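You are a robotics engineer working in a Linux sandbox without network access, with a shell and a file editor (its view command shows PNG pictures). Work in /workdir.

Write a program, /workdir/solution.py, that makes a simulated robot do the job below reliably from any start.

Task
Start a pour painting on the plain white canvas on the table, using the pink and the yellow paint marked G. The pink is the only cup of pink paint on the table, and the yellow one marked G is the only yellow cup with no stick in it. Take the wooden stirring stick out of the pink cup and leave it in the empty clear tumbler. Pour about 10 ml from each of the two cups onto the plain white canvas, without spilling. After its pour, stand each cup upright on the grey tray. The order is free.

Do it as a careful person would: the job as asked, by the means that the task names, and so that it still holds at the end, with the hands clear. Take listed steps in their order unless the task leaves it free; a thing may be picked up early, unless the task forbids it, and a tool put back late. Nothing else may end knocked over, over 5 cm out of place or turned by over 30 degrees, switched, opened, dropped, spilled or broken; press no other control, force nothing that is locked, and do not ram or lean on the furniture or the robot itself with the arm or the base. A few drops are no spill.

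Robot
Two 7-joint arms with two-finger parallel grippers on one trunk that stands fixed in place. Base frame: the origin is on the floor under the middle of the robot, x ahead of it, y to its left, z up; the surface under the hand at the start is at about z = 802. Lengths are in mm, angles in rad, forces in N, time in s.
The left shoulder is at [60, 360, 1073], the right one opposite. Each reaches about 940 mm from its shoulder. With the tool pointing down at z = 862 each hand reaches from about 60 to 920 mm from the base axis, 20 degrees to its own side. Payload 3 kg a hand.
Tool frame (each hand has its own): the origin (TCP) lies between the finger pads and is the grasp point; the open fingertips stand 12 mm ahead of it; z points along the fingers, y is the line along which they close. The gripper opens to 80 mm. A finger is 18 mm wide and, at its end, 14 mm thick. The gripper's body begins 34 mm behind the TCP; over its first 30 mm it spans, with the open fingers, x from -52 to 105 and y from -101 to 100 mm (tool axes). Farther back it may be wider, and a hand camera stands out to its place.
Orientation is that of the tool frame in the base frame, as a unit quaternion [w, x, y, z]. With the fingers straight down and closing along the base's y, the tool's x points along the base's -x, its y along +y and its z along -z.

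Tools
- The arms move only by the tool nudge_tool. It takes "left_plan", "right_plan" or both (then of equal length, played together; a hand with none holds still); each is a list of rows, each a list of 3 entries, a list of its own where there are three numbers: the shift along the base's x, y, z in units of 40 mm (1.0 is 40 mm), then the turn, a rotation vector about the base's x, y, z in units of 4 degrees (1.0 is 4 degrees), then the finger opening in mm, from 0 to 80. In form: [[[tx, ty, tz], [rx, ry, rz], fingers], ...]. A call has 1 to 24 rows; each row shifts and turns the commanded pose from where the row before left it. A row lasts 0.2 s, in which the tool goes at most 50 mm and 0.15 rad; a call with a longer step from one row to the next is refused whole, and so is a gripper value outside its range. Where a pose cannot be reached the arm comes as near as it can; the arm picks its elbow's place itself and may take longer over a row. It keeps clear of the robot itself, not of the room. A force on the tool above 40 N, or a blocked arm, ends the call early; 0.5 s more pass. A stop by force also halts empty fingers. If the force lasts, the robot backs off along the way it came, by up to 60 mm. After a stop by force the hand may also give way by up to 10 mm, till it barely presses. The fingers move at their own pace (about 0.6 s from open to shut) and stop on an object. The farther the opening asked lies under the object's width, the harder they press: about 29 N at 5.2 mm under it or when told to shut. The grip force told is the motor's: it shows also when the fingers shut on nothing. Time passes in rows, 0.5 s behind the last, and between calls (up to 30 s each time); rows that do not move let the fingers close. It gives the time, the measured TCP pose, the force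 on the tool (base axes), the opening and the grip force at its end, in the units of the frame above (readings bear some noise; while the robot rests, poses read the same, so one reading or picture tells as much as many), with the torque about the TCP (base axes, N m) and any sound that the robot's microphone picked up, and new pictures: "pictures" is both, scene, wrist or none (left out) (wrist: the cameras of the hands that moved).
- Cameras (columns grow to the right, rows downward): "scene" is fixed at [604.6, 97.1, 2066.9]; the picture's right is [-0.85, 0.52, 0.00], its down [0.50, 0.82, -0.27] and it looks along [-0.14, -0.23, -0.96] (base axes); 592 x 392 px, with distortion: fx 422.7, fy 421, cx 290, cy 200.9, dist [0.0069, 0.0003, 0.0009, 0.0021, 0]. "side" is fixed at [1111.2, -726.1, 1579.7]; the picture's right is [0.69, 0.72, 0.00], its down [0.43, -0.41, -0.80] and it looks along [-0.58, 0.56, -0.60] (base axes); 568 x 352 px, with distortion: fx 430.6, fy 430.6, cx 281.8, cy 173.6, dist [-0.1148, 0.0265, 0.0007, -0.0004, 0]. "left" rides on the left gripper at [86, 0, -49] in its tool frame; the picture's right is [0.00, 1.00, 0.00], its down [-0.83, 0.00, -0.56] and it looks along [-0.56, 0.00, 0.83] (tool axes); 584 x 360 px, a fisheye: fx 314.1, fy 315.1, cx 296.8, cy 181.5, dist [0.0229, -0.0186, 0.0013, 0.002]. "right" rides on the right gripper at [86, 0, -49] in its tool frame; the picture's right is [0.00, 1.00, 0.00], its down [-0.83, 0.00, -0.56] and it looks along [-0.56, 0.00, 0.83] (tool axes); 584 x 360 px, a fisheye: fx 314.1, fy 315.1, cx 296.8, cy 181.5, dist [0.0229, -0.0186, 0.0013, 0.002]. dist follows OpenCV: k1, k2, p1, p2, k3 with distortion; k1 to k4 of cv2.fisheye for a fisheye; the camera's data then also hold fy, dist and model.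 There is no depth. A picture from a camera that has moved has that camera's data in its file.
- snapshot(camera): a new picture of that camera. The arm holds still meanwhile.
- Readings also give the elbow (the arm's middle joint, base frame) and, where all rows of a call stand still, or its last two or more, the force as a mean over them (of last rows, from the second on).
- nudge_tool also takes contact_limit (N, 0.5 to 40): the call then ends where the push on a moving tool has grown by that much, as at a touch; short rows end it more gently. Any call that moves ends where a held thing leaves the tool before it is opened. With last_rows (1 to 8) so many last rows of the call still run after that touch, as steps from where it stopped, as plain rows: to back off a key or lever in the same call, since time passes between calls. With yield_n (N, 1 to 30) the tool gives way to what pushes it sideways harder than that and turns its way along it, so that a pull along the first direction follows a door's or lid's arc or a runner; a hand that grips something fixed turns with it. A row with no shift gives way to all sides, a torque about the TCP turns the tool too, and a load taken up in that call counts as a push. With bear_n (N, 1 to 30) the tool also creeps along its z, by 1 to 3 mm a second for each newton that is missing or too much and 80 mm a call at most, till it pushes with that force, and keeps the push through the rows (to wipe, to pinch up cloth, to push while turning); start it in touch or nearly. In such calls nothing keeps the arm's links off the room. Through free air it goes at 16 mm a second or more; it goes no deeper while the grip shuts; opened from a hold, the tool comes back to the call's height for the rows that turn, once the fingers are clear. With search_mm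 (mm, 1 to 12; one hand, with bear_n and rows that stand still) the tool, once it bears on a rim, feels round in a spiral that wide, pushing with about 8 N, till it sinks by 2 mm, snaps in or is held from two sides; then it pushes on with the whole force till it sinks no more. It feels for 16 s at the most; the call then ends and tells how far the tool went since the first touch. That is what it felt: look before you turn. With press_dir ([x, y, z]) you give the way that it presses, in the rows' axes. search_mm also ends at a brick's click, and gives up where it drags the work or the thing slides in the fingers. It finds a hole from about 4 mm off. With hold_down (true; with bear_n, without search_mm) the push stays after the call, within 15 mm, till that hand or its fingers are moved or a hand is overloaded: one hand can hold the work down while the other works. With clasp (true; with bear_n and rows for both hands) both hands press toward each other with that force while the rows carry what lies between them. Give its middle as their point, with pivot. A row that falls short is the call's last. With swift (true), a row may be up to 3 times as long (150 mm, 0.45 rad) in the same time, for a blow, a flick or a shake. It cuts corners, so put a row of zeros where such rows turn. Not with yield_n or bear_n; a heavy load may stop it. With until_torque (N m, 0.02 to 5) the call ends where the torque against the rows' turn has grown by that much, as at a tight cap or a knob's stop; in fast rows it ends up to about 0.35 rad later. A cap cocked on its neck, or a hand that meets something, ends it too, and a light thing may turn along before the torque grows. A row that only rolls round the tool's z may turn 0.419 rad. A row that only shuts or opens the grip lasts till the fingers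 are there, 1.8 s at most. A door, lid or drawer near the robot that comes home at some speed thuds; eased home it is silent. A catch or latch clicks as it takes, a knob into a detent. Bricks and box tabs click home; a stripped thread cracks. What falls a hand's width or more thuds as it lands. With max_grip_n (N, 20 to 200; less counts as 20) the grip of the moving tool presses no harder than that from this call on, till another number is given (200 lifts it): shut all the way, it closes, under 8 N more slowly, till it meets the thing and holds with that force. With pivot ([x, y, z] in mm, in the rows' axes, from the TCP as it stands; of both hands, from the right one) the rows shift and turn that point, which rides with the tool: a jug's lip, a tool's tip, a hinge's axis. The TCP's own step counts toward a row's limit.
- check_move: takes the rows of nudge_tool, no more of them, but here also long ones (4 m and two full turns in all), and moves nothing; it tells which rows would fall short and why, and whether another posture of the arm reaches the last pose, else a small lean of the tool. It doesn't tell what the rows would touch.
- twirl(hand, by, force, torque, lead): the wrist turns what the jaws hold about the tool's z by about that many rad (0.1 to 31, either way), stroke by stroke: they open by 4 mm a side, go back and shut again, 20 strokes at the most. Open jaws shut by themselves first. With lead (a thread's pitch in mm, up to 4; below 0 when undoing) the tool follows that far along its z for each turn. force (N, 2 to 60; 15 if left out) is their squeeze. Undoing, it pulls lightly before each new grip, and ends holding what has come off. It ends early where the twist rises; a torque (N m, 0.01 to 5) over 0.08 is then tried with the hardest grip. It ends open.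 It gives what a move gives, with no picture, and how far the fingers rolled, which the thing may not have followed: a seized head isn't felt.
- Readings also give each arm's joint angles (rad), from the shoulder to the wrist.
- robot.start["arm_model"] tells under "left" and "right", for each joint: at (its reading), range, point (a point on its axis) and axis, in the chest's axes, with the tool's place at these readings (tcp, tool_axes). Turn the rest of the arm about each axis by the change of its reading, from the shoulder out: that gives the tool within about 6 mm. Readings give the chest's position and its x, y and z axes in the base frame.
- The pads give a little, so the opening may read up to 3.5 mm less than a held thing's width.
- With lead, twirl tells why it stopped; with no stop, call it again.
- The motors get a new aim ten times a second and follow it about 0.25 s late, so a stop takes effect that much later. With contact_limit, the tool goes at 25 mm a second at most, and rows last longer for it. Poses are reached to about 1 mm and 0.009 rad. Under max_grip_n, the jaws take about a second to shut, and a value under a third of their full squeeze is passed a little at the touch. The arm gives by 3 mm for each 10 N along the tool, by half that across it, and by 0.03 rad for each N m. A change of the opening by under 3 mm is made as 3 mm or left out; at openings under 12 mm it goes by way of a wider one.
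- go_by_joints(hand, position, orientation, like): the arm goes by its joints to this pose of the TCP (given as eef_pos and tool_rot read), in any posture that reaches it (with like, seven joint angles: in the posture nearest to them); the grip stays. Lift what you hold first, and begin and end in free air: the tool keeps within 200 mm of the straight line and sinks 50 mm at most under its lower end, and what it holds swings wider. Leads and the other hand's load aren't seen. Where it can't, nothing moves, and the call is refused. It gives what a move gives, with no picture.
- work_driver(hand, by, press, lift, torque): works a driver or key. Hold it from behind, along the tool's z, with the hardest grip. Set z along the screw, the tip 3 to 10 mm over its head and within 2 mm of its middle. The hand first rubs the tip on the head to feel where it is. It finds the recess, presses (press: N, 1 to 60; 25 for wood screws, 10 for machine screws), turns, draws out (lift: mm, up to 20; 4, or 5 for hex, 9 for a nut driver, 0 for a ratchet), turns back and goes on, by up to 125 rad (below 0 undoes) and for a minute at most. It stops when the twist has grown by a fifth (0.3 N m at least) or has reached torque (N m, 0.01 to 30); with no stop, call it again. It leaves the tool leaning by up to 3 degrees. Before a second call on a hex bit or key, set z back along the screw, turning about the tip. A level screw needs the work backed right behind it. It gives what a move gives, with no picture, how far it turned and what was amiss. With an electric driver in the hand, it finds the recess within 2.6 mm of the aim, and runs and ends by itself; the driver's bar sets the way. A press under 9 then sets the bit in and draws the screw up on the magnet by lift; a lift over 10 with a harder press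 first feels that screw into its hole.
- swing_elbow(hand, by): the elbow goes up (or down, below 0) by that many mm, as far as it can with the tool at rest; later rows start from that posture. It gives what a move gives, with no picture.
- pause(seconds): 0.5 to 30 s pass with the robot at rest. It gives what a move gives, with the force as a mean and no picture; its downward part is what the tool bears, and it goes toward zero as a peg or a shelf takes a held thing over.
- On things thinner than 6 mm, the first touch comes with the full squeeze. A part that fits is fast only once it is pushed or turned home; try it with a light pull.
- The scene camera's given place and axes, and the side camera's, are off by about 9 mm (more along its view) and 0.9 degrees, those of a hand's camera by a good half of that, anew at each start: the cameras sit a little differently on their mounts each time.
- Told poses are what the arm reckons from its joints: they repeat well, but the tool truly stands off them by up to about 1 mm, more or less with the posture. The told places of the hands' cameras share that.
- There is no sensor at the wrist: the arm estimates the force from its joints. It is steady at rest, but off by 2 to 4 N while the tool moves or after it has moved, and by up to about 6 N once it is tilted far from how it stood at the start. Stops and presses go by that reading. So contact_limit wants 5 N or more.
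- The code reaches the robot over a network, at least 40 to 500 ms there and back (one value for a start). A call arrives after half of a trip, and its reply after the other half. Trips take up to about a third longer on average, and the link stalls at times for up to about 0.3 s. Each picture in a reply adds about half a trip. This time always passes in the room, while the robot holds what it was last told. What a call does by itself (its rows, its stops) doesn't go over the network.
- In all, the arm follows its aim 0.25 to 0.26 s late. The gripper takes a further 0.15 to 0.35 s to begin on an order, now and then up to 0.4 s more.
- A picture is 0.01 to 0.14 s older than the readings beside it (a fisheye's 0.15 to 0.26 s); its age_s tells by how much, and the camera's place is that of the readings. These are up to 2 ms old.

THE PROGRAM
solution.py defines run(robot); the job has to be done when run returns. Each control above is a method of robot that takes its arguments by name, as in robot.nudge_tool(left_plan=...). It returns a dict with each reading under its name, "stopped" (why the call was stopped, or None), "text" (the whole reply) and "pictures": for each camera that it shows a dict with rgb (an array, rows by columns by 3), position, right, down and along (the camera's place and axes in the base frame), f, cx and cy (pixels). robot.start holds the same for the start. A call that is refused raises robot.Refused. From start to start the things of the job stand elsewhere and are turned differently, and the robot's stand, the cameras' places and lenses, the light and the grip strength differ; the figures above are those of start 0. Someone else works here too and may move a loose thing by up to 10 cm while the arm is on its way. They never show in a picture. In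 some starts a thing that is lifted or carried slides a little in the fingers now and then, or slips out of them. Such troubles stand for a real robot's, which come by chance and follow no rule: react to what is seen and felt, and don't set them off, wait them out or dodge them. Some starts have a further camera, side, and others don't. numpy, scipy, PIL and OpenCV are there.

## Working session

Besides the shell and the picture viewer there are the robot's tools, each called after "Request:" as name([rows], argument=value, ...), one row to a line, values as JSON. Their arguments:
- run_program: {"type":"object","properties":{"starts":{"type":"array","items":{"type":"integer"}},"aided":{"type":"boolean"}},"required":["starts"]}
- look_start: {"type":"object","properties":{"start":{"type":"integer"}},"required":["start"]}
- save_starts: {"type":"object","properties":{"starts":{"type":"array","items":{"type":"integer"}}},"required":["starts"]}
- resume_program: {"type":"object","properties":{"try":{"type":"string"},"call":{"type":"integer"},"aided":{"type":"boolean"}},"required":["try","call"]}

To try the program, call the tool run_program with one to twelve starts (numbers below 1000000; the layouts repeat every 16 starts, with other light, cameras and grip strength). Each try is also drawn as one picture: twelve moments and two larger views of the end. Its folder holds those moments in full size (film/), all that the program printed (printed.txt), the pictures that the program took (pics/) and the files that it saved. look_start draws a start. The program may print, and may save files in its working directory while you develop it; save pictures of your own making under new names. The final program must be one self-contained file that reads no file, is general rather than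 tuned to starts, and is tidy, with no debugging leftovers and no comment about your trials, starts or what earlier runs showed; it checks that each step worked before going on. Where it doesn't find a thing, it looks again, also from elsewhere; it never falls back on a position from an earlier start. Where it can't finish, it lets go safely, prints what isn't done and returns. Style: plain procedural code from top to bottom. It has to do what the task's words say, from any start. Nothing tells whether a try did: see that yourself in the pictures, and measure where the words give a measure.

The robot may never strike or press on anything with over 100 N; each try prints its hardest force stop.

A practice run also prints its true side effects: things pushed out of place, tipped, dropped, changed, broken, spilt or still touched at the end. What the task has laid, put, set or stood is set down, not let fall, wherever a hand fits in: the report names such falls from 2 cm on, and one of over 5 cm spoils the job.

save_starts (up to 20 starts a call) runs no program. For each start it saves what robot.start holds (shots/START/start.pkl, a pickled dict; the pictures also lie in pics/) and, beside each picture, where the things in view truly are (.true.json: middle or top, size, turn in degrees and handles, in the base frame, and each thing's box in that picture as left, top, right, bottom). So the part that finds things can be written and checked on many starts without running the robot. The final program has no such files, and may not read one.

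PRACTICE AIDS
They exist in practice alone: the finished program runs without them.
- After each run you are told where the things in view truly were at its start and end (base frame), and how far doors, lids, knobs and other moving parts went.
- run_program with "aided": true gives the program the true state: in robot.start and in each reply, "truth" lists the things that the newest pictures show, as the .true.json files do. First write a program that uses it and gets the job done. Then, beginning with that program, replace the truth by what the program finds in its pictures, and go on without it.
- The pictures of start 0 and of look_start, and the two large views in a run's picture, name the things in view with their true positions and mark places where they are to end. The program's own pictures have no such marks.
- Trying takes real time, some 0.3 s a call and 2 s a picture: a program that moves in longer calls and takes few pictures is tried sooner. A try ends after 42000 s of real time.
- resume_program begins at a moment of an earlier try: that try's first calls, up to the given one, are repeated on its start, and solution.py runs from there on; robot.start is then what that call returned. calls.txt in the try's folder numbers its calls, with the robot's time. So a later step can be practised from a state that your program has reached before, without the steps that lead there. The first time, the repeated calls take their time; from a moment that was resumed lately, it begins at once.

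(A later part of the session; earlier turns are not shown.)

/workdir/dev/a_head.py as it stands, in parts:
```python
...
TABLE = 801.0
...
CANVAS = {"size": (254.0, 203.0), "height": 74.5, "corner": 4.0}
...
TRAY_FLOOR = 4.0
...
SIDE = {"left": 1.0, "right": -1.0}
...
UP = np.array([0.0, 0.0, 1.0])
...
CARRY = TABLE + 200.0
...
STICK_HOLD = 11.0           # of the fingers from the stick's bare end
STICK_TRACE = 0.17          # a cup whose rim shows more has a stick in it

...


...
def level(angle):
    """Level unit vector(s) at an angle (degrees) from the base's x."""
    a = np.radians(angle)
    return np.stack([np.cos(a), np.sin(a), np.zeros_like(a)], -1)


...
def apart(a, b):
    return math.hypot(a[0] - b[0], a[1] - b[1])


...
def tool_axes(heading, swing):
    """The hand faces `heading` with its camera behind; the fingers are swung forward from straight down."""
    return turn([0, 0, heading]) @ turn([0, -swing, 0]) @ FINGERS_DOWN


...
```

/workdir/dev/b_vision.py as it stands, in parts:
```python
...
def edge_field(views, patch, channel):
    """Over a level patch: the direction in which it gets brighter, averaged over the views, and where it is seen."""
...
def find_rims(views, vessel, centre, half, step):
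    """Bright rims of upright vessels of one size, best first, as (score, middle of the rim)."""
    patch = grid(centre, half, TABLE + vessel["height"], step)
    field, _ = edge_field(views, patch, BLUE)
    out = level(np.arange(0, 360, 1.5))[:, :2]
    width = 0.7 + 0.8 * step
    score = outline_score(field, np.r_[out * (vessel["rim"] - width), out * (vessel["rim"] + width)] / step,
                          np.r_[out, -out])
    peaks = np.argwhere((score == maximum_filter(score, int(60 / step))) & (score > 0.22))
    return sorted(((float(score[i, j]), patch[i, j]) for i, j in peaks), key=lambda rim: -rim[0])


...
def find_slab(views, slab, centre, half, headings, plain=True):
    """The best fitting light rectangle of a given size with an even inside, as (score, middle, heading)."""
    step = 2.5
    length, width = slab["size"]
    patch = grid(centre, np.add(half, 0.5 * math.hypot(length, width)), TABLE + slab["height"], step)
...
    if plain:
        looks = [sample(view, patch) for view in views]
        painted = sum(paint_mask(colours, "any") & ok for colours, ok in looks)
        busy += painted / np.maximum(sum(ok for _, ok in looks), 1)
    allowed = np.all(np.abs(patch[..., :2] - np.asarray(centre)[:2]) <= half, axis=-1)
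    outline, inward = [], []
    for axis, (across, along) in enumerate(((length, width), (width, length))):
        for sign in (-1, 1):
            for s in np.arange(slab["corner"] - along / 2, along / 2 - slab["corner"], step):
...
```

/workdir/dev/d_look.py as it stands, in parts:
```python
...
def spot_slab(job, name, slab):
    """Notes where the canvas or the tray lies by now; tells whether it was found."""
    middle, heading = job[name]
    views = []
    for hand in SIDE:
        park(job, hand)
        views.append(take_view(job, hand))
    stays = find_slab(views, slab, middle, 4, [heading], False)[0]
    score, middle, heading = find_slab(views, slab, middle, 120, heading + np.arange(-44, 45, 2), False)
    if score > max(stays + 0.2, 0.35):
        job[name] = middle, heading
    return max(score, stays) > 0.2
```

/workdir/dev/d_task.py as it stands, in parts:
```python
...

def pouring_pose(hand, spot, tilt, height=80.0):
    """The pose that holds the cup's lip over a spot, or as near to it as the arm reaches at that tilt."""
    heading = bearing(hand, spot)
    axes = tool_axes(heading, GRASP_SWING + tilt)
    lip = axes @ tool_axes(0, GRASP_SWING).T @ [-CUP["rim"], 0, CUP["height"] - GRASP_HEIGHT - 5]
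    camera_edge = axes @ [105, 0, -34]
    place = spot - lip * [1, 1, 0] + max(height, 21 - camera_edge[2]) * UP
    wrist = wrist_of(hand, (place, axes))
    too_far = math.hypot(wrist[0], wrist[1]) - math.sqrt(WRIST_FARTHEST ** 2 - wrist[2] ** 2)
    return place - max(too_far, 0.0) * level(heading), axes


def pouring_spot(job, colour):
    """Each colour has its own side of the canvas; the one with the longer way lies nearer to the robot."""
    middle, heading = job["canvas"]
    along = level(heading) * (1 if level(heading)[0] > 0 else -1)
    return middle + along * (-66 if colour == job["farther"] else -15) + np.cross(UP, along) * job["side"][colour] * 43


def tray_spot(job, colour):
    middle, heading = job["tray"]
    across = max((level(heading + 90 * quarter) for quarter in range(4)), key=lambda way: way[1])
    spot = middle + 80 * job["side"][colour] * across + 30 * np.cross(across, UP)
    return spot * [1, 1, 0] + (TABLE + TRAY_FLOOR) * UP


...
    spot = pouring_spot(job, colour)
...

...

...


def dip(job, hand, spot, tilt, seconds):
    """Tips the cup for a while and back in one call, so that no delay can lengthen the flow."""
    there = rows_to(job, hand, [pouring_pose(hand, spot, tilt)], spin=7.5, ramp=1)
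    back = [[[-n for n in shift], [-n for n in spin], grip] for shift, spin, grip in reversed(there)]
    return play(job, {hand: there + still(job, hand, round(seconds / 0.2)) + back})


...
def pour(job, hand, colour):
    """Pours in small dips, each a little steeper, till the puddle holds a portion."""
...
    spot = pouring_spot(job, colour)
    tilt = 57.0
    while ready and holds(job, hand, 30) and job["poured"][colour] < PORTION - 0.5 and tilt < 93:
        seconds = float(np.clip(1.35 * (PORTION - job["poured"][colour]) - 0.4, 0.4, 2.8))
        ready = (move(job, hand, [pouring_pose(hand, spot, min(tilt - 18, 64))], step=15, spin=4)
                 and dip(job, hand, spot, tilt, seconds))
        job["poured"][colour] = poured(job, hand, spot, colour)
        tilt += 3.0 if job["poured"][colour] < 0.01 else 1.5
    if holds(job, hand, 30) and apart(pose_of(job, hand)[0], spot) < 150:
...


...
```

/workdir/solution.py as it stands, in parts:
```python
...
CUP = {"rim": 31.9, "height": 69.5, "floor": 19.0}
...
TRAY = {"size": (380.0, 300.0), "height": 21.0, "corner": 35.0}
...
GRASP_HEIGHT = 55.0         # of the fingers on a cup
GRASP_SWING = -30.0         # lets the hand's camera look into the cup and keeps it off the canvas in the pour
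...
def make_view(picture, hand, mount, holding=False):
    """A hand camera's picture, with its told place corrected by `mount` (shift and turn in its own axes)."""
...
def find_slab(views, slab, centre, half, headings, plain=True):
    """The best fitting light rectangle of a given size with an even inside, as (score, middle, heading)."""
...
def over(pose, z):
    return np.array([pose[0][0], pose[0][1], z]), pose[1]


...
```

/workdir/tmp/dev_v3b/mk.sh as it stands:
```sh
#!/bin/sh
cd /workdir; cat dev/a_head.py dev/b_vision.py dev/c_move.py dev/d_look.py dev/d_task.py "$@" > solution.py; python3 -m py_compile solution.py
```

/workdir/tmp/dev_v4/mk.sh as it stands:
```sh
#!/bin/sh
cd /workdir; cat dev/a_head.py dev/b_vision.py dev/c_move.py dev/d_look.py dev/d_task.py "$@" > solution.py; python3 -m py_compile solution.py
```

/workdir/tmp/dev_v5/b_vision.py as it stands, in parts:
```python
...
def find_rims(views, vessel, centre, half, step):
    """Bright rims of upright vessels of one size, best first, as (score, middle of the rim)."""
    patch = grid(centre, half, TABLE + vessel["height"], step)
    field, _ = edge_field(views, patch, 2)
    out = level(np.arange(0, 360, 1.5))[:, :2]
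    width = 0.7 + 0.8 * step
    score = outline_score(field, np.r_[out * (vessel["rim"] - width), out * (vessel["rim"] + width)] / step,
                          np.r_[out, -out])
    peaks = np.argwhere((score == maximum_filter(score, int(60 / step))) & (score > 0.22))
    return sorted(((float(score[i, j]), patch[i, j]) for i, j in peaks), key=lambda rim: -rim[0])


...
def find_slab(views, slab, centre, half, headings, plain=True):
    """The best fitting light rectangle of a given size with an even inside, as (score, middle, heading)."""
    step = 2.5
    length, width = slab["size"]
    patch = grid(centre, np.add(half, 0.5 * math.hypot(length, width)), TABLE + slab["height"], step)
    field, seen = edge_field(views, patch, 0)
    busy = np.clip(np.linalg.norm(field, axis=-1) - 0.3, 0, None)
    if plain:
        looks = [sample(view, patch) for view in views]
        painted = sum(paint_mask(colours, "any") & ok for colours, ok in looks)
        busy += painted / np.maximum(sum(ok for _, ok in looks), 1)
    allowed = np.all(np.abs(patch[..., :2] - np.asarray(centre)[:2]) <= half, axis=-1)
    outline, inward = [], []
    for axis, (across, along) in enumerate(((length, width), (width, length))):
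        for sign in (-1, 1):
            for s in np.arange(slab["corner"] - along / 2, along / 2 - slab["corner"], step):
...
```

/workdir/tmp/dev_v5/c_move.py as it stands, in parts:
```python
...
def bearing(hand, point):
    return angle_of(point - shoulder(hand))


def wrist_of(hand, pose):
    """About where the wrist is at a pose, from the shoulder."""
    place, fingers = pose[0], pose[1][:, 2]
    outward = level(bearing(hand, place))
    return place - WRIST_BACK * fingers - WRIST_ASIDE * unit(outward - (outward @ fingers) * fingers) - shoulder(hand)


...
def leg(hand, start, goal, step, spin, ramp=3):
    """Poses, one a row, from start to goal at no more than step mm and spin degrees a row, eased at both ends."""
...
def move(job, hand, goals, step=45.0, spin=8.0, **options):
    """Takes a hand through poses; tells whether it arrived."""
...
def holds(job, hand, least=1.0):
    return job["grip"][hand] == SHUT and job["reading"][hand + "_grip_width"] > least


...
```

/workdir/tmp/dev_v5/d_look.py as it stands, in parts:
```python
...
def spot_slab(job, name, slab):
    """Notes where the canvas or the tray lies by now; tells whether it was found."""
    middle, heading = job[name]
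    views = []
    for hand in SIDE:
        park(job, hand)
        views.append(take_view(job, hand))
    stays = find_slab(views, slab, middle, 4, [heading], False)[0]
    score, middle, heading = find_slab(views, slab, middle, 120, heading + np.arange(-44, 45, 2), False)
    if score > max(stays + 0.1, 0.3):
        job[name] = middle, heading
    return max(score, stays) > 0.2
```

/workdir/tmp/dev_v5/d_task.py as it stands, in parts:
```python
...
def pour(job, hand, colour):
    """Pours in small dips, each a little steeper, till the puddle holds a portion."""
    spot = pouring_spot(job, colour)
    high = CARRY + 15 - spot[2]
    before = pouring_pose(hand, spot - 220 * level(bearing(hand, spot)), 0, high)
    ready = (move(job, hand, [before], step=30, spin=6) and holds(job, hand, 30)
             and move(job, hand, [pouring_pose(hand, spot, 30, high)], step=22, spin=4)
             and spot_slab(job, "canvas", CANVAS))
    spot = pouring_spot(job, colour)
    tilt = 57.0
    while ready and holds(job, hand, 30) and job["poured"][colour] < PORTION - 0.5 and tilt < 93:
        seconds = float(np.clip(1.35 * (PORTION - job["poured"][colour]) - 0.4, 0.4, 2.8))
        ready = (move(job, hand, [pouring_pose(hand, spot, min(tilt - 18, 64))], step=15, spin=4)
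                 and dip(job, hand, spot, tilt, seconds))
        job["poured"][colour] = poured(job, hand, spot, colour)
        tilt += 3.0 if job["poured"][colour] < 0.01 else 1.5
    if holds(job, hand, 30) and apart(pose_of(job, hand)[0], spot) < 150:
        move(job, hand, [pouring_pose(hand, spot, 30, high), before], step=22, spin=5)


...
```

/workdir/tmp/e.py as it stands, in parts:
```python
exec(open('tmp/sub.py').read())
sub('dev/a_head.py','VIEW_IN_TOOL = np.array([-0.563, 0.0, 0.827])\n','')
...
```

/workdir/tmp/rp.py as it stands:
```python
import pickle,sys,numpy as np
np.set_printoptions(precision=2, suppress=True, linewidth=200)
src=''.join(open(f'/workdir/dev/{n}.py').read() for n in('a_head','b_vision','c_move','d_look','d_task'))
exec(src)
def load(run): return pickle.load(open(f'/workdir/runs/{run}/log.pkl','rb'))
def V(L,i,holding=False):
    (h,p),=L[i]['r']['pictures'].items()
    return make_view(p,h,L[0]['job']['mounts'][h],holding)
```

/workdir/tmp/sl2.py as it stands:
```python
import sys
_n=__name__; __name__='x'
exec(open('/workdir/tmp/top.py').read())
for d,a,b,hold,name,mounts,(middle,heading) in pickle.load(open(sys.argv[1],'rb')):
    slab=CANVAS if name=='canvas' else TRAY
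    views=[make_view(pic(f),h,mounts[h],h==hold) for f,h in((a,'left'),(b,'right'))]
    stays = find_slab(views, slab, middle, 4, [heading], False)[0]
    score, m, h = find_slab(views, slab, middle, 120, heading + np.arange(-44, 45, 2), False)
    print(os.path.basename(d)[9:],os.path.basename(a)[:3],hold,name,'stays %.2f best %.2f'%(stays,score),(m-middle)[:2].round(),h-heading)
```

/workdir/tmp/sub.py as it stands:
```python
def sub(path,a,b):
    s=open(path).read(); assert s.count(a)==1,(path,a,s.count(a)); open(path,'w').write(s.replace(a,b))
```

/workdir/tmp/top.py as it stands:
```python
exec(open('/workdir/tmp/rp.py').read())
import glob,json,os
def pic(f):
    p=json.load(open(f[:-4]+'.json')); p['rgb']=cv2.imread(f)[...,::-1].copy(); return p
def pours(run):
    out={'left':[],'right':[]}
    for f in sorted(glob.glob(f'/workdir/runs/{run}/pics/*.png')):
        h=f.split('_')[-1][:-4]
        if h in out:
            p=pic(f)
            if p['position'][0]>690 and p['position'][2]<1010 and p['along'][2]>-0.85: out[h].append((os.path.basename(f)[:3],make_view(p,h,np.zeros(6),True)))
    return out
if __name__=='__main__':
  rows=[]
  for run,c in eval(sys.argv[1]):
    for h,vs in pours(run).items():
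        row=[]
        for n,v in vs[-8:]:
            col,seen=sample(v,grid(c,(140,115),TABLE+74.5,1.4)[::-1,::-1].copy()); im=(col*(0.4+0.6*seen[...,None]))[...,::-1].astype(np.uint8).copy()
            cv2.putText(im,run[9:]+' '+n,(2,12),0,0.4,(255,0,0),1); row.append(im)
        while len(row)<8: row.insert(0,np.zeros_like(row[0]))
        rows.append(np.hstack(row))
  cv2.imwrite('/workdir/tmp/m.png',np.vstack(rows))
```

```bash
cd /workdir && python3 - <<'E'
exec(open('tmp/sub.py').read())
sub('dev/b_vision.py','''    field, seen = edge_field(views, patch, 0)
    busy = np.clip(np.linalg.norm(field, axis=-1) - 0.3, 0, None)
''','''    field, seen = edge_field(views, patch, BLUE)
    busy = np.clip(np.linalg.norm(edge_field(views, patch, RED)[0], axis=-1) - 0.3, 0, None)
''')
sub('dev/b_vision.py','edge_field(views, patch, 2)','edge_field(views, patch, BLUE)')
sub('dev/a_head.py','''STICK_TRACE = 0.17          # a cup whose rim shows more has a stick in it
''','''STICK_TRACE = 0.17          # a cup whose rim shows more has a stick in it

# Colour channels. White things stand out in blue; both paints are about as light as the canvas in red.
RED, BLUE = 0, 2
''')
sub('dev/d_look.py','max(stays + 0.1, 0.3)','max(stays + 0.2, 0.35)')
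sub('dev/d_task.py','''def tray_spot(job, colour):
    middle, heading = job["tray"]
    across = max((level(heading + 90 * quarter) for quarter in range(4)), key=lambda way: way[1])
    spot = middle + 80 * job["side"][colour] * across + 30 * np.cross(across, UP)
    return spot * [1, 1, 0] + (TABLE + TRAY_FLOOR) * UP


''','')
sub('dev/d_task.py','''def dip(job, hand''','''def tray_spot(job, colour):
    middle, heading = job["tray"]
    across = max((level(heading + 90 * quarter) for quarter in range(4)), key=lambda way: way[1])
    spot = middle + 80 * job["side"][colour] * across + 30 * np.cross(across, UP)
    return spot * [1, 1, 0] + (TABLE + TRAY_FLOOR) * UP


def lane(job, hand, colour):
    """Poses that lead from the canvas toward the tray. A wet cup may drip, so they keep wide of the other vessels."""
    spot = pouring_spot(job, colour)
    vessels = [rim for rim, _, _ in job["clutter"]] + [rim for name, rim in job["rims"].items() if name != colour]

    def room(poses):
        corners = [spot] + [place for place, _ in poses] + [tray_spot(job, colour)]
        return min(apart(place, rim) for a, b in zip(corners, corners[1:]) for place in np.linspace(a, b, 15)
                   for rim in vessels)

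    ways = [[pouring_pose(hand, spot - distance * level(angle), tilt, CARRY + 15 - spot[2])
             for distance, tilt in ((130, 30), (280, 0))] for angle in sorted(range(-40, 41, 5), key=abs)]
    return max(ways, key=lambda poses: min(room(poses), 100))


def dip(job, hand''')
sub('dev/d_task.py','''    spot = pouring_spot(job, colour)
    high = CARRY + 15 - spot[2]
    before = pouring_pose(hand, spot - 220 * level(bearing(hand, spot)), 0, high)
    ready = (move(job, hand, [before], step=30, spin=6) and holds(job, hand, 30)
             and move(job, hand, [pouring_pose(hand, spot, 30, high)], step=22, spin=4)
             and spot_slab(job, "canvas", CANVAS))
''','''    tipped, upright = lane(job, hand, colour)
    ready = (move(job, hand, [upright], step=30, spin=6) and holds(job, hand, 30)
             and move(job, hand, [tipped], step=22, spin=4) and spot_slab(job, "canvas", CANVAS))
''')
sub('dev/d_task.py','''        move(job, hand, [pouring_pose(hand, spot, 30, high), before], step=22, spin=5)
''','''        move(job, hand, lane(job, hand, colour), step=15, spin=3)
''')
E
sh dev/mk.sh
python3 - <<'E'
exec(open('/workdir/tmp/rp.py').read())
import glob,os
for d in ['013_start3','013_start9','014_start21','014_start23','014_start24','014_start27']:
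    j=load(d)[0]['job']
    j['rims']={'tumbler':j['rims']['tumbler']}
    for hand in SIDE:
      for side in (-1,1):
        for far in ('pink','yellow'):
            j['side']={'pink':side}; j['farther']=far
            L=lane(j,hand,'pink'); spot=pouring_spot(j,'pink')
            c=[spot]+[p for p,_ in L]+[tray_spot(j,'pink')]
            room=min(apart(p,r) for a,b in zip(c,c[1:]) for p in np.linspace(a,b,30) for r,_,_ in j['clutter'])
            ps=leg(hand,pouring_pose(hand,spot,62),L[0],15,3)+leg(hand,L[0],L[1],15,3)
            lips=[p+a@tool_axes(0,-30).T@[-32,0,14] for p,a in ps]
            lr=min(apart(p,r) for p in lips for r,_,_ in j['clutter'])
            print(d[9:],hand[0],spot[:2].round(),L[0][0][:2].round(),L[1][0][:2].round(),'room %.0f lip %.0f'%(room,lr),'wrist %.0f'%max(np.linalg.norm(wrist_of(hand,p)) for p in ps))
E
```

```text
3 l [826. -99.] [700. -79.] [563. -62.] room 103 lip 100 wrist 704
3 l [ 877. -100.] [704. -72.] [558. -68.] room 109 lip 93 wrist 704
3 l [827. -14.] [715. -56.] [549. -79.] room 100 lip 77 wrist 704
3 l [878. -14.] [714. -57.] [544. -84.] room 101 lip 77 wrist 704
3 r [826. -99.] [726. -75.] [574. -59.] room 109 lip 92 wrist 654
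3 r [ 877. -100.] [777. -77.] [626. -61.] room 107 lip 95 wrist 699
3 r [827. -14.] [734. -44.] [593. -95.] room 98 lip 101 wrist 680
3 r [878. -14.] [767. -41.] [636. -73.] room 100 lip 107 wrist 704
9 l [776.  51.] [679.  70.] [533. 108.] room 103 lip 96 wrist 618
9 l [827.  50.] [728.  59.] [579.  83.] room 105 lip 103 wrist 665
9 l [777. 136.] [681.  90.] [533.  46.] room 102 lip 87 wrist 618
9 l [828. 136.] [730. 101.] [580.  72.] room 105 lip 85 wrist 648
9 r [776.  51.] [672.  69.] [519.  72.] room 101 lip 81 wrist 678
9 r [827.  50.] [707.  68.] [551.  77.] room 103 lip 81 wrist 704
9 r [777. 136.] [685. 100.] [548.  38.] room 98 lip 90 wrist 704
9 r [828. 136.] [690.  93.] [560.  65.] room 106 lip 95 wrist 704
21 l [823. -49.] [725. -32.] [579.   5.] room 106 lip 96 wrist 703
21 l [874. -50.] [730. -31.] [593. -24.] room 104 lip 100 wrist 704
21 l [825.  36.] [727. -13.] [573. -51.] room 104 lip 85 wrist 704
21 l [876.  36.] [745.  -4.] [583. -38.] room 104 lip 81 wrist 704
21 r [823. -49.] [722. -24.] [570.  -7.] room 107 lip 93 wrist 672
21 r [874. -50.] [762. -31.] [617. -12.] room 108 lip 91 wrist 704
21 r [825.  36.] [735.  -3.] [599. -67.] room 93 lip 91 wrist 699
21 r [876.  36.] [747.   0.] [625. -25.] room 100 lip 106 wrist 705
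23 l [776. -99.] [676. -85.] [529. -48.] room 105 lip 96 wrist 689
23 l [ 827. -100.] [700. -79.] [563. -62.] room 109 lip 92 wrist 704
23 l [777. -14.] [678. -66.] [ 525. -104.] room 101 lip 86 wrist 704
23 l [828. -14.] [715. -56.] [549. -79.] room 105 lip 82 wrist 704
23 r [776. -99.] [675. -75.] [523. -58.] room 108 lip 93 wrist 609
23 r [ 827. -100.] [727. -76.] [575. -60.] room 104 lip 96 wrist 654
23 r [777. -14.] [684. -43.] [542. -94.] room 95 lip 99 wrist 634
23 r [828. -14.] [732. -34.] [586. -72.] room 95 lip 103 wrist 680
24 l [826.   1.] [729.  19.] [583.  57.] room 105 lip 96 wrist 684
24 l [877.  -0.] [757.  18.] [628.  32.] room 108 lip 100 wrist 704
24 l [827.  86.] [731.  39.] [583.  -4.] room 103 lip 87 wrist 685
24 l [878.  86.] [773.  53.] [624.  24.] room 102 lip 82 wrist 704
24 r [826.   1.] [724.  28.] [572.  45.] room 106 lip 94 wrist 700
24 r [877.  -0.] [738.  17.] [584.  36.] room 105 lip 84 wrist 704
24 r [827.  86.] [718.  50.] [590.   9.] room 96 lip 104 wrist 704
24 r [878.  86.] [727.  37.] [603.  10.] room 107 lip 95 wrist 705
27 l [823.   3.] [726.  22.] [580.  60.] room 102 lip 94 wrist 680
27 l [874.   2.] [757.  19.] [626.  35.] room 109 lip 98 wrist 704
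27 l [825.  89.] [728.  41.] [580.  -2.] room 104 lip 85 wrist 682
27 l [876.  88.] [773.  55.] [625.  25.] room 102 lip 81 wrist 704
27 r [823.   3.] [721.  19.] [569.  22.] room 101 lip 83 wrist 691
27 r [874.   2.] [737.  19.] [582.  38.] room 107 lip 86 wrist 704
27 r [825.  89.] [723.  44.] [598. -12.] room 97 lip 92 wrist 704
27 r [876.  88.] [725.  39.] [601.  13.] room 107 lip 96 wrist 705
```

```bash
cd /workdir && python3 - <<'E'
s=open('dev/d_task.py').read()
a=s.index('def lane('); b=s.index('def dip(')
s=s[:a]+'''def lane(job, hand, colour):
    """Poses that lead from the canvas toward the tray. A wet cup may drip, so they keep wide of the other vessels."""
    def room(poses):
        corners = np.array([spot] + [place for place, _ in poses] + [tray_spot(job, colour)])
        way = np.linspace(corners[:-1], corners[1:], 15).reshape(-1, 1, 3)
        return min(np.linalg.norm((way - vessels)[..., :2], axis=-1).min(), 100)

    spot = pouring_spot(job, colour)
    high = CARRY + 15 - spot[2]
    vessels = [rim for rim, _, _ in job["clutter"]] + [rim for name, rim in job["rims"].items() if name != colour]
    tipped = [pouring_pose(hand, spot + [0, y, 0], 30, high) for y in sorted(range(-45, 46, 15), key=abs)]
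    upright = [pouring_pose(hand, spot + [-280, y, 0], 0, high) for y in sorted(range(-150, 151, 15), key=abs)]
    return max(([a, b] for a in tipped for b in upright), key=room)


'''+s[b:]
open('dev/d_task.py','w').write(s)
E
sh dev/mk.sh
python3 - <<'E'
exec(open('/workdir/tmp/rp.py').read())
import glob,os,time
R=[]
for d in ['013_start3','013_start9','014_start21','014_start23','014_start24','014_start27']:
    j=load(d)[0]['job']
    j['rims']={'tumbler':j['rims']['tumbler']}
    for hand in SIDE:
      for side in (-1,1):
        for far in ('pink','yellow'):
            j['side']={'pink':side}; j['farther']=far
            t=time.time();L=lane(j,hand,'pink');t=time.time()-t; spot=pouring_spot(j,'pink')
            c=[spot]+[p for p,_ in L]+[tray_spot(j,'pink')]
            room=min(apart(p,r) for a,b in zip(c,c[1:]) for p in np.linspace(a,b,30) for r,_,_ in j['clutter'])
            ps=leg(hand,pouring_pose(hand,spot,62),L[0],15,3)+leg(hand,L[0],L[1],15,3)
            lips=[p+a@tool_axes(0,-30).T@[-32,0,14] for p,a in ps]
            lr=min(apart(p,r) for p in lips for r,_,_ in j['clutter'])
            R.append((room,lr,max(np.linalg.norm(wrist_of(hand,p)) for p in ps),t))
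            if d=='014_start21': print(d[9:],hand[0],spot[:2].round(),L[0][0][:2].round(),L[1][0][:2].round(),np.round(R[-1],2))
print(np.min(R,0),np.max(R,0))
E
awk 'length>120' solution.py; md5sum solution.py; cp solution.py tmp/solution_v6.py
```

```text
21 l [823. -49.] [744.  -7.] [561. -65.] [100.1   84.62 704.     0.02]
21 l [874. -50.] [753.  11.] [546. -82.] [100.09  72.73 704.     0.02]
21 l [825.  36.] [759.  23.] [530. -99.] [ 94.09  65.69 704.     0.02]
21 l [876.  36.] [767.  40.] [552. -75.] [ 83.13  54.77 704.     0.02]
21 r [823. -49.] [779. -68.] [568.  30.] [ 99.94  73.3  704.     0.02]
21 r [874. -50.] [776. -61.] [607.   3.] [100.37  75.19 704.     0.02]
21 r [825.  36.] [749.  -3.] [572. -36.] [102.28 103.24 704.     0.02]
21 r [876.  36.] [758. -21.] [617. -11.] [104.16  97.57 704.05   0.02]
[ 60.73  32.27 704.     0.02] [108.56 106.   704.05   0.02]
25ed07703ba832350ace8d14438124e7  solution.py
```

```bash
cd /workdir && python3 - <<'E'
exec(open('tmp/sub.py').read())
sub('dev/d_task.py','''def pouring_pose(hand''','''def lip_of(axes):
    """From the fingers to the lip that the held cup pours over."""
    return axes @ tool_axes(0, GRASP_SWING).T @ [-CUP["rim"], 0, CUP["height"] - GRASP_HEIGHT - 5]


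def pouring_pose(hand''')
sub('dev/d_task.py','''    lip = axes @ tool_axes(0, GRASP_SWING).T @ [-CUP["rim"], 0, CUP["height"] - GRASP_HEIGHT - 5]
''','')
sub('dev/d_task.py','spot - lip * [1, 1, 0]','spot - lip_of(axes) * [1, 1, 0]')
sub('dev/d_task.py','[place for place, _ in poses]','[place + lip_of(axes) for place, axes in poses]')
sub('dev/d_task.py','axis=-1).min(), 100)','axis=-1).min(), 90)')
sub('dev/d_task.py','''    tipped = [pouring_pose(hand, spot + [0, y, 0], 30, high) for y in sorted(range(-45, 46, 15), key=abs)]
    upright = [pouring_pose(hand, spot + [-280, y, 0], 0, high) for y in sorted(range(-150, 151, 15), key=abs)]
''','''    asides = sorted(range(-150, 151, 15), key=abs)
    tipped = [pouring_pose(hand, spot + [0, aside, 0], 30, high) for aside in asides]
    upright = [pouring_pose(hand, spot + [-280, aside, 0], 0, high) for aside in asides]
''')
E
sh dev/mk.sh
cat > tmp/ln.py <<'E'
exec(open('/workdir/tmp/rp.py').read())
import glob,os,time
R=[]
for d in ['013_start3','013_start9','014_start21','014_start23','014_start24','014_start27']:
    j=load(d)[0]['job']
    j['rims']={'tumbler':j['rims']['tumbler']}
    for hand in SIDE:
      for side in (-1,1):
        for far in ('pink','yellow'):
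            j['side']={'pink':side}; j['farther']=far
            t=time.time();L=lane(j,hand,'pink');t=time.time()-t; spot=pouring_spot(j,'pink')
            c=[spot]+[p for p,_ in L]+[tray_spot(j,'pink')]
            room=min(apart(p,r) for a,b in zip(c,c[1:]) for p in np.linspace(a,b,30) for r,_,_ in j['clutter'])
            ps=leg(hand,pouring_pose(hand,spot,62),L[0],15,3)+leg(hand,L[0],L[1],15,3)
            lips=[p+a@tool_axes(0,-30).T@[-32,0,14] for p,a in ps]
            lr=min(apart(p,r) for p in lips for r,_,_ in j['clutter'])
            R.append((room,lr,max(np.linalg.norm(wrist_of(hand,p)) for p in ps),t))
            if d=='014_start21' or room<75: print(d[9:],hand[0],spot[:2].round(),L[0][0][:2].round(),L[1][0][:2].round(),np.round(R[-1],2))
print(np.min(R,0),np.max(R,0))
E
python3 tmp/ln.py; awk 'length>120' solution.py; md5sum solution.py; cp solution.py tmp/solution_v6.py
```

```text
3 r [ 877. -100.] [ 795. -113.] [610.  -1.] [ 72.68  88.65 704.     0.06]
3 r [827. -14.] [767. -41.] [574. -26.] [ 74.53  92.63 704.     0.06]
3 r [878. -14.] [775. -58.] [620. -16.] [ 70.87  94.25 704.     0.06]
9 l [827.  50.] [779.  69.] [573.  32.] [ 72.93  94.3  704.     0.07]
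21 l [823. -49.] [738. -17.] [561. -65.] [ 95.91  92.39 704.     0.08]
21 l [874. -50.] [737. -19.] [581. -40.] [104.45  92.46 704.     0.07]
21 l [825.  36.] [737. -19.] [570. -12.] [105.41  88.99 704.     0.07]
21 l [876.  36.] [813. 171.] [626. 176.] [ 85.91  94.87 704.     0.07]
21 r [823. -49.] [769. -44.] [568.  30.] [ 94.12  88.18 704.     0.07]
21 r [874. -50.] [766. -39.] [607.   3.] [101.52  89.03 704.     0.07]
21 r [825.  36.] [749.  -3.] [568.  56.] [ 66.04  92.74 704.     0.07]
21 r [876.  36.] [758. -21.] [588.  30.] [ 82.89 104.48 704.     0.07]
[ 66.04  84.67 704.     0.06] [109.53 104.48 704.03   0.08]
0b71ea03f7e9613d618a7a7a4c37c6ab  solution.py
```

```bash
cd /workdir && python3 - <<'E'
s=open('dev/d_task.py').read()
a=s.index('def lane('); b=s.index('def dip(')
s=s[:a]+'''def lane(job, hand, colour):
    """Poses that lead from the canvas toward the tray. A wet cup may drip, so they keep wide of the other vessels."""
    def room(poses):
        corners = np.array([spot] + [place + lip_of(axes) / 2 for place, axes in poses] + [tray_spot(job, colour)])
        way = np.linspace(corners[:-1], corners[1:], 15).reshape(-1, 1, 3)
        return min(np.linalg.norm((way - vessels)[..., :2], axis=-1).min(), 90)

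    spot = pouring_spot(job, colour)
    high = CARRY + 15 - spot[2]
    vessels = [rim for rim, _, _ in job["clutter"]] + [rim for name, rim in job["rims"].items() if name != colour]
    lines = [np.array([spot[0], job["canvas"][0][1] + y, spot[2]]) for y in sorted(range(-90, 91, 15), key=abs)]
    tipped = [pouring_pose(hand, line, 30, high) for line in lines]
    upright = [pouring_pose(hand, line - [280, 0, 0], 0, high) for line in lines]
    return max(([a, b] for a in tipped for b in upright), key=room)


'''+s[b:]
open('dev/d_task.py','w').write(s)
E
sh dev/mk.sh; python3 tmp/ln.py; awk 'length>120' solution.py; md5sum solution.py; cp solution.py tmp/solution_v6.py; python3 tmp/sl2.py tmp/sl.pkl | awk '{if ($6<0.6) print}'
```

```text
21 l [823. -49.] [748.   1.] [567. -57.] [103.39  78.12 704.     0.03]
21 l [874. -50.] [747.  -1.] [580. -42.] [102.24  78.84 704.     0.03]
21 l [825.  36.] [748.   2.] [568. -57.] [102.91  77.68 704.     0.02]
21 l [876.  36.] [747.  -0.] [580. -41.] [101.78  78.42 704.     0.02]
21 r [823. -49.] [764. -35.] [569.  11.] [101.08  91.79 704.     0.03]
21 r [874. -50.] [772. -52.] [608.   2.] [104.81  80.71 704.     0.03]
21 r [825.  36.] [765. -35.] [570.  11.] [101.09  91.48 704.     0.03]
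21 r [876.  36.] [772. -52.] [609.   1.] [104.36  80.28 704.     0.03]
[ 86.33  71.38 704.     0.02] [108.17 109.07 704.     0.03]
0b90be8ddfccec3bf4c81db91bdfeaec  solution.py
123463 249 left tray stays 0.58 best 0.58 [ 0. -2.] 0.0
2049 251 left tray stays 0.47 best 0.45 [0. 0.] 0.0
250009 184 left canvas stays 0.58 best 0.60 [-0. -0.] 0.0
250009 255 left tray stays 0.59 best 0.58 [0. 3.] 0.0
37 250 left tray stays 0.59 best 0.60 [0. 0.] 0.0
400011 155 right tray stays 0.51 best 0.52 [0. 0.] -2.0
400011 256 left tray stays 0.50 best 0.49 [0. 3.] 0.0
999998 184 left canvas stays 0.44 best 0.56 [-5. -0.] 0.0
```

```bash
cd /workdir && cat > tmp/sl6.py <<'E'
import sys
_n=__name__; __name__='x'
exec(open('/workdir/tmp/top.py').read())
rng=np.random.default_rng(0); R={}
for d,a,b,hold,name,mounts,(middle,heading) in pickle.load(open('tmp/sl.pkl','rb')):
    slab=CANVAS if name=='canvas' else TRAY
    views=[make_view(pic(f),h,mounts[h],h==hold) for f,h in((a,'left'),(b,'right'))]
    for kind,sh in (('axis',rng.uniform(25,100)*level(heading+90*rng.integers(4))),('any',rng.uniform(25,100)*level(rng.uniform(0,360)))):
        m0=middle+sh
        stays = find_slab(views, slab, m0, 4, [heading], False)[0]
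        score, m, h = find_slab(views, slab, m0, 120, heading + np.arange(-44, 45, 2), False)
        got=m if score>max(stays+0.2,0.35) else m0
        R.setdefault((name,kind),[]).append(apart(got,middle)<8)
        if apart(got,middle)>8: print(os.path.basename(d),name,sh.round(),'%.2f %.2f'%(stays,score),apart(m,middle))
print({k:(sum(v),len(v)) for k,v in R.items()})
E
python3 tmp/sl6.py; md5sum solution.py
```

```text
{('canvas', 'axis'): (24, 24), ('canvas', 'any'): (24, 24), ('tray', 'axis'): (24, 24), ('tray', 'any'): (24, 24)}
0b90be8ddfccec3bf4c81db91bdfeaec  solution.py
```

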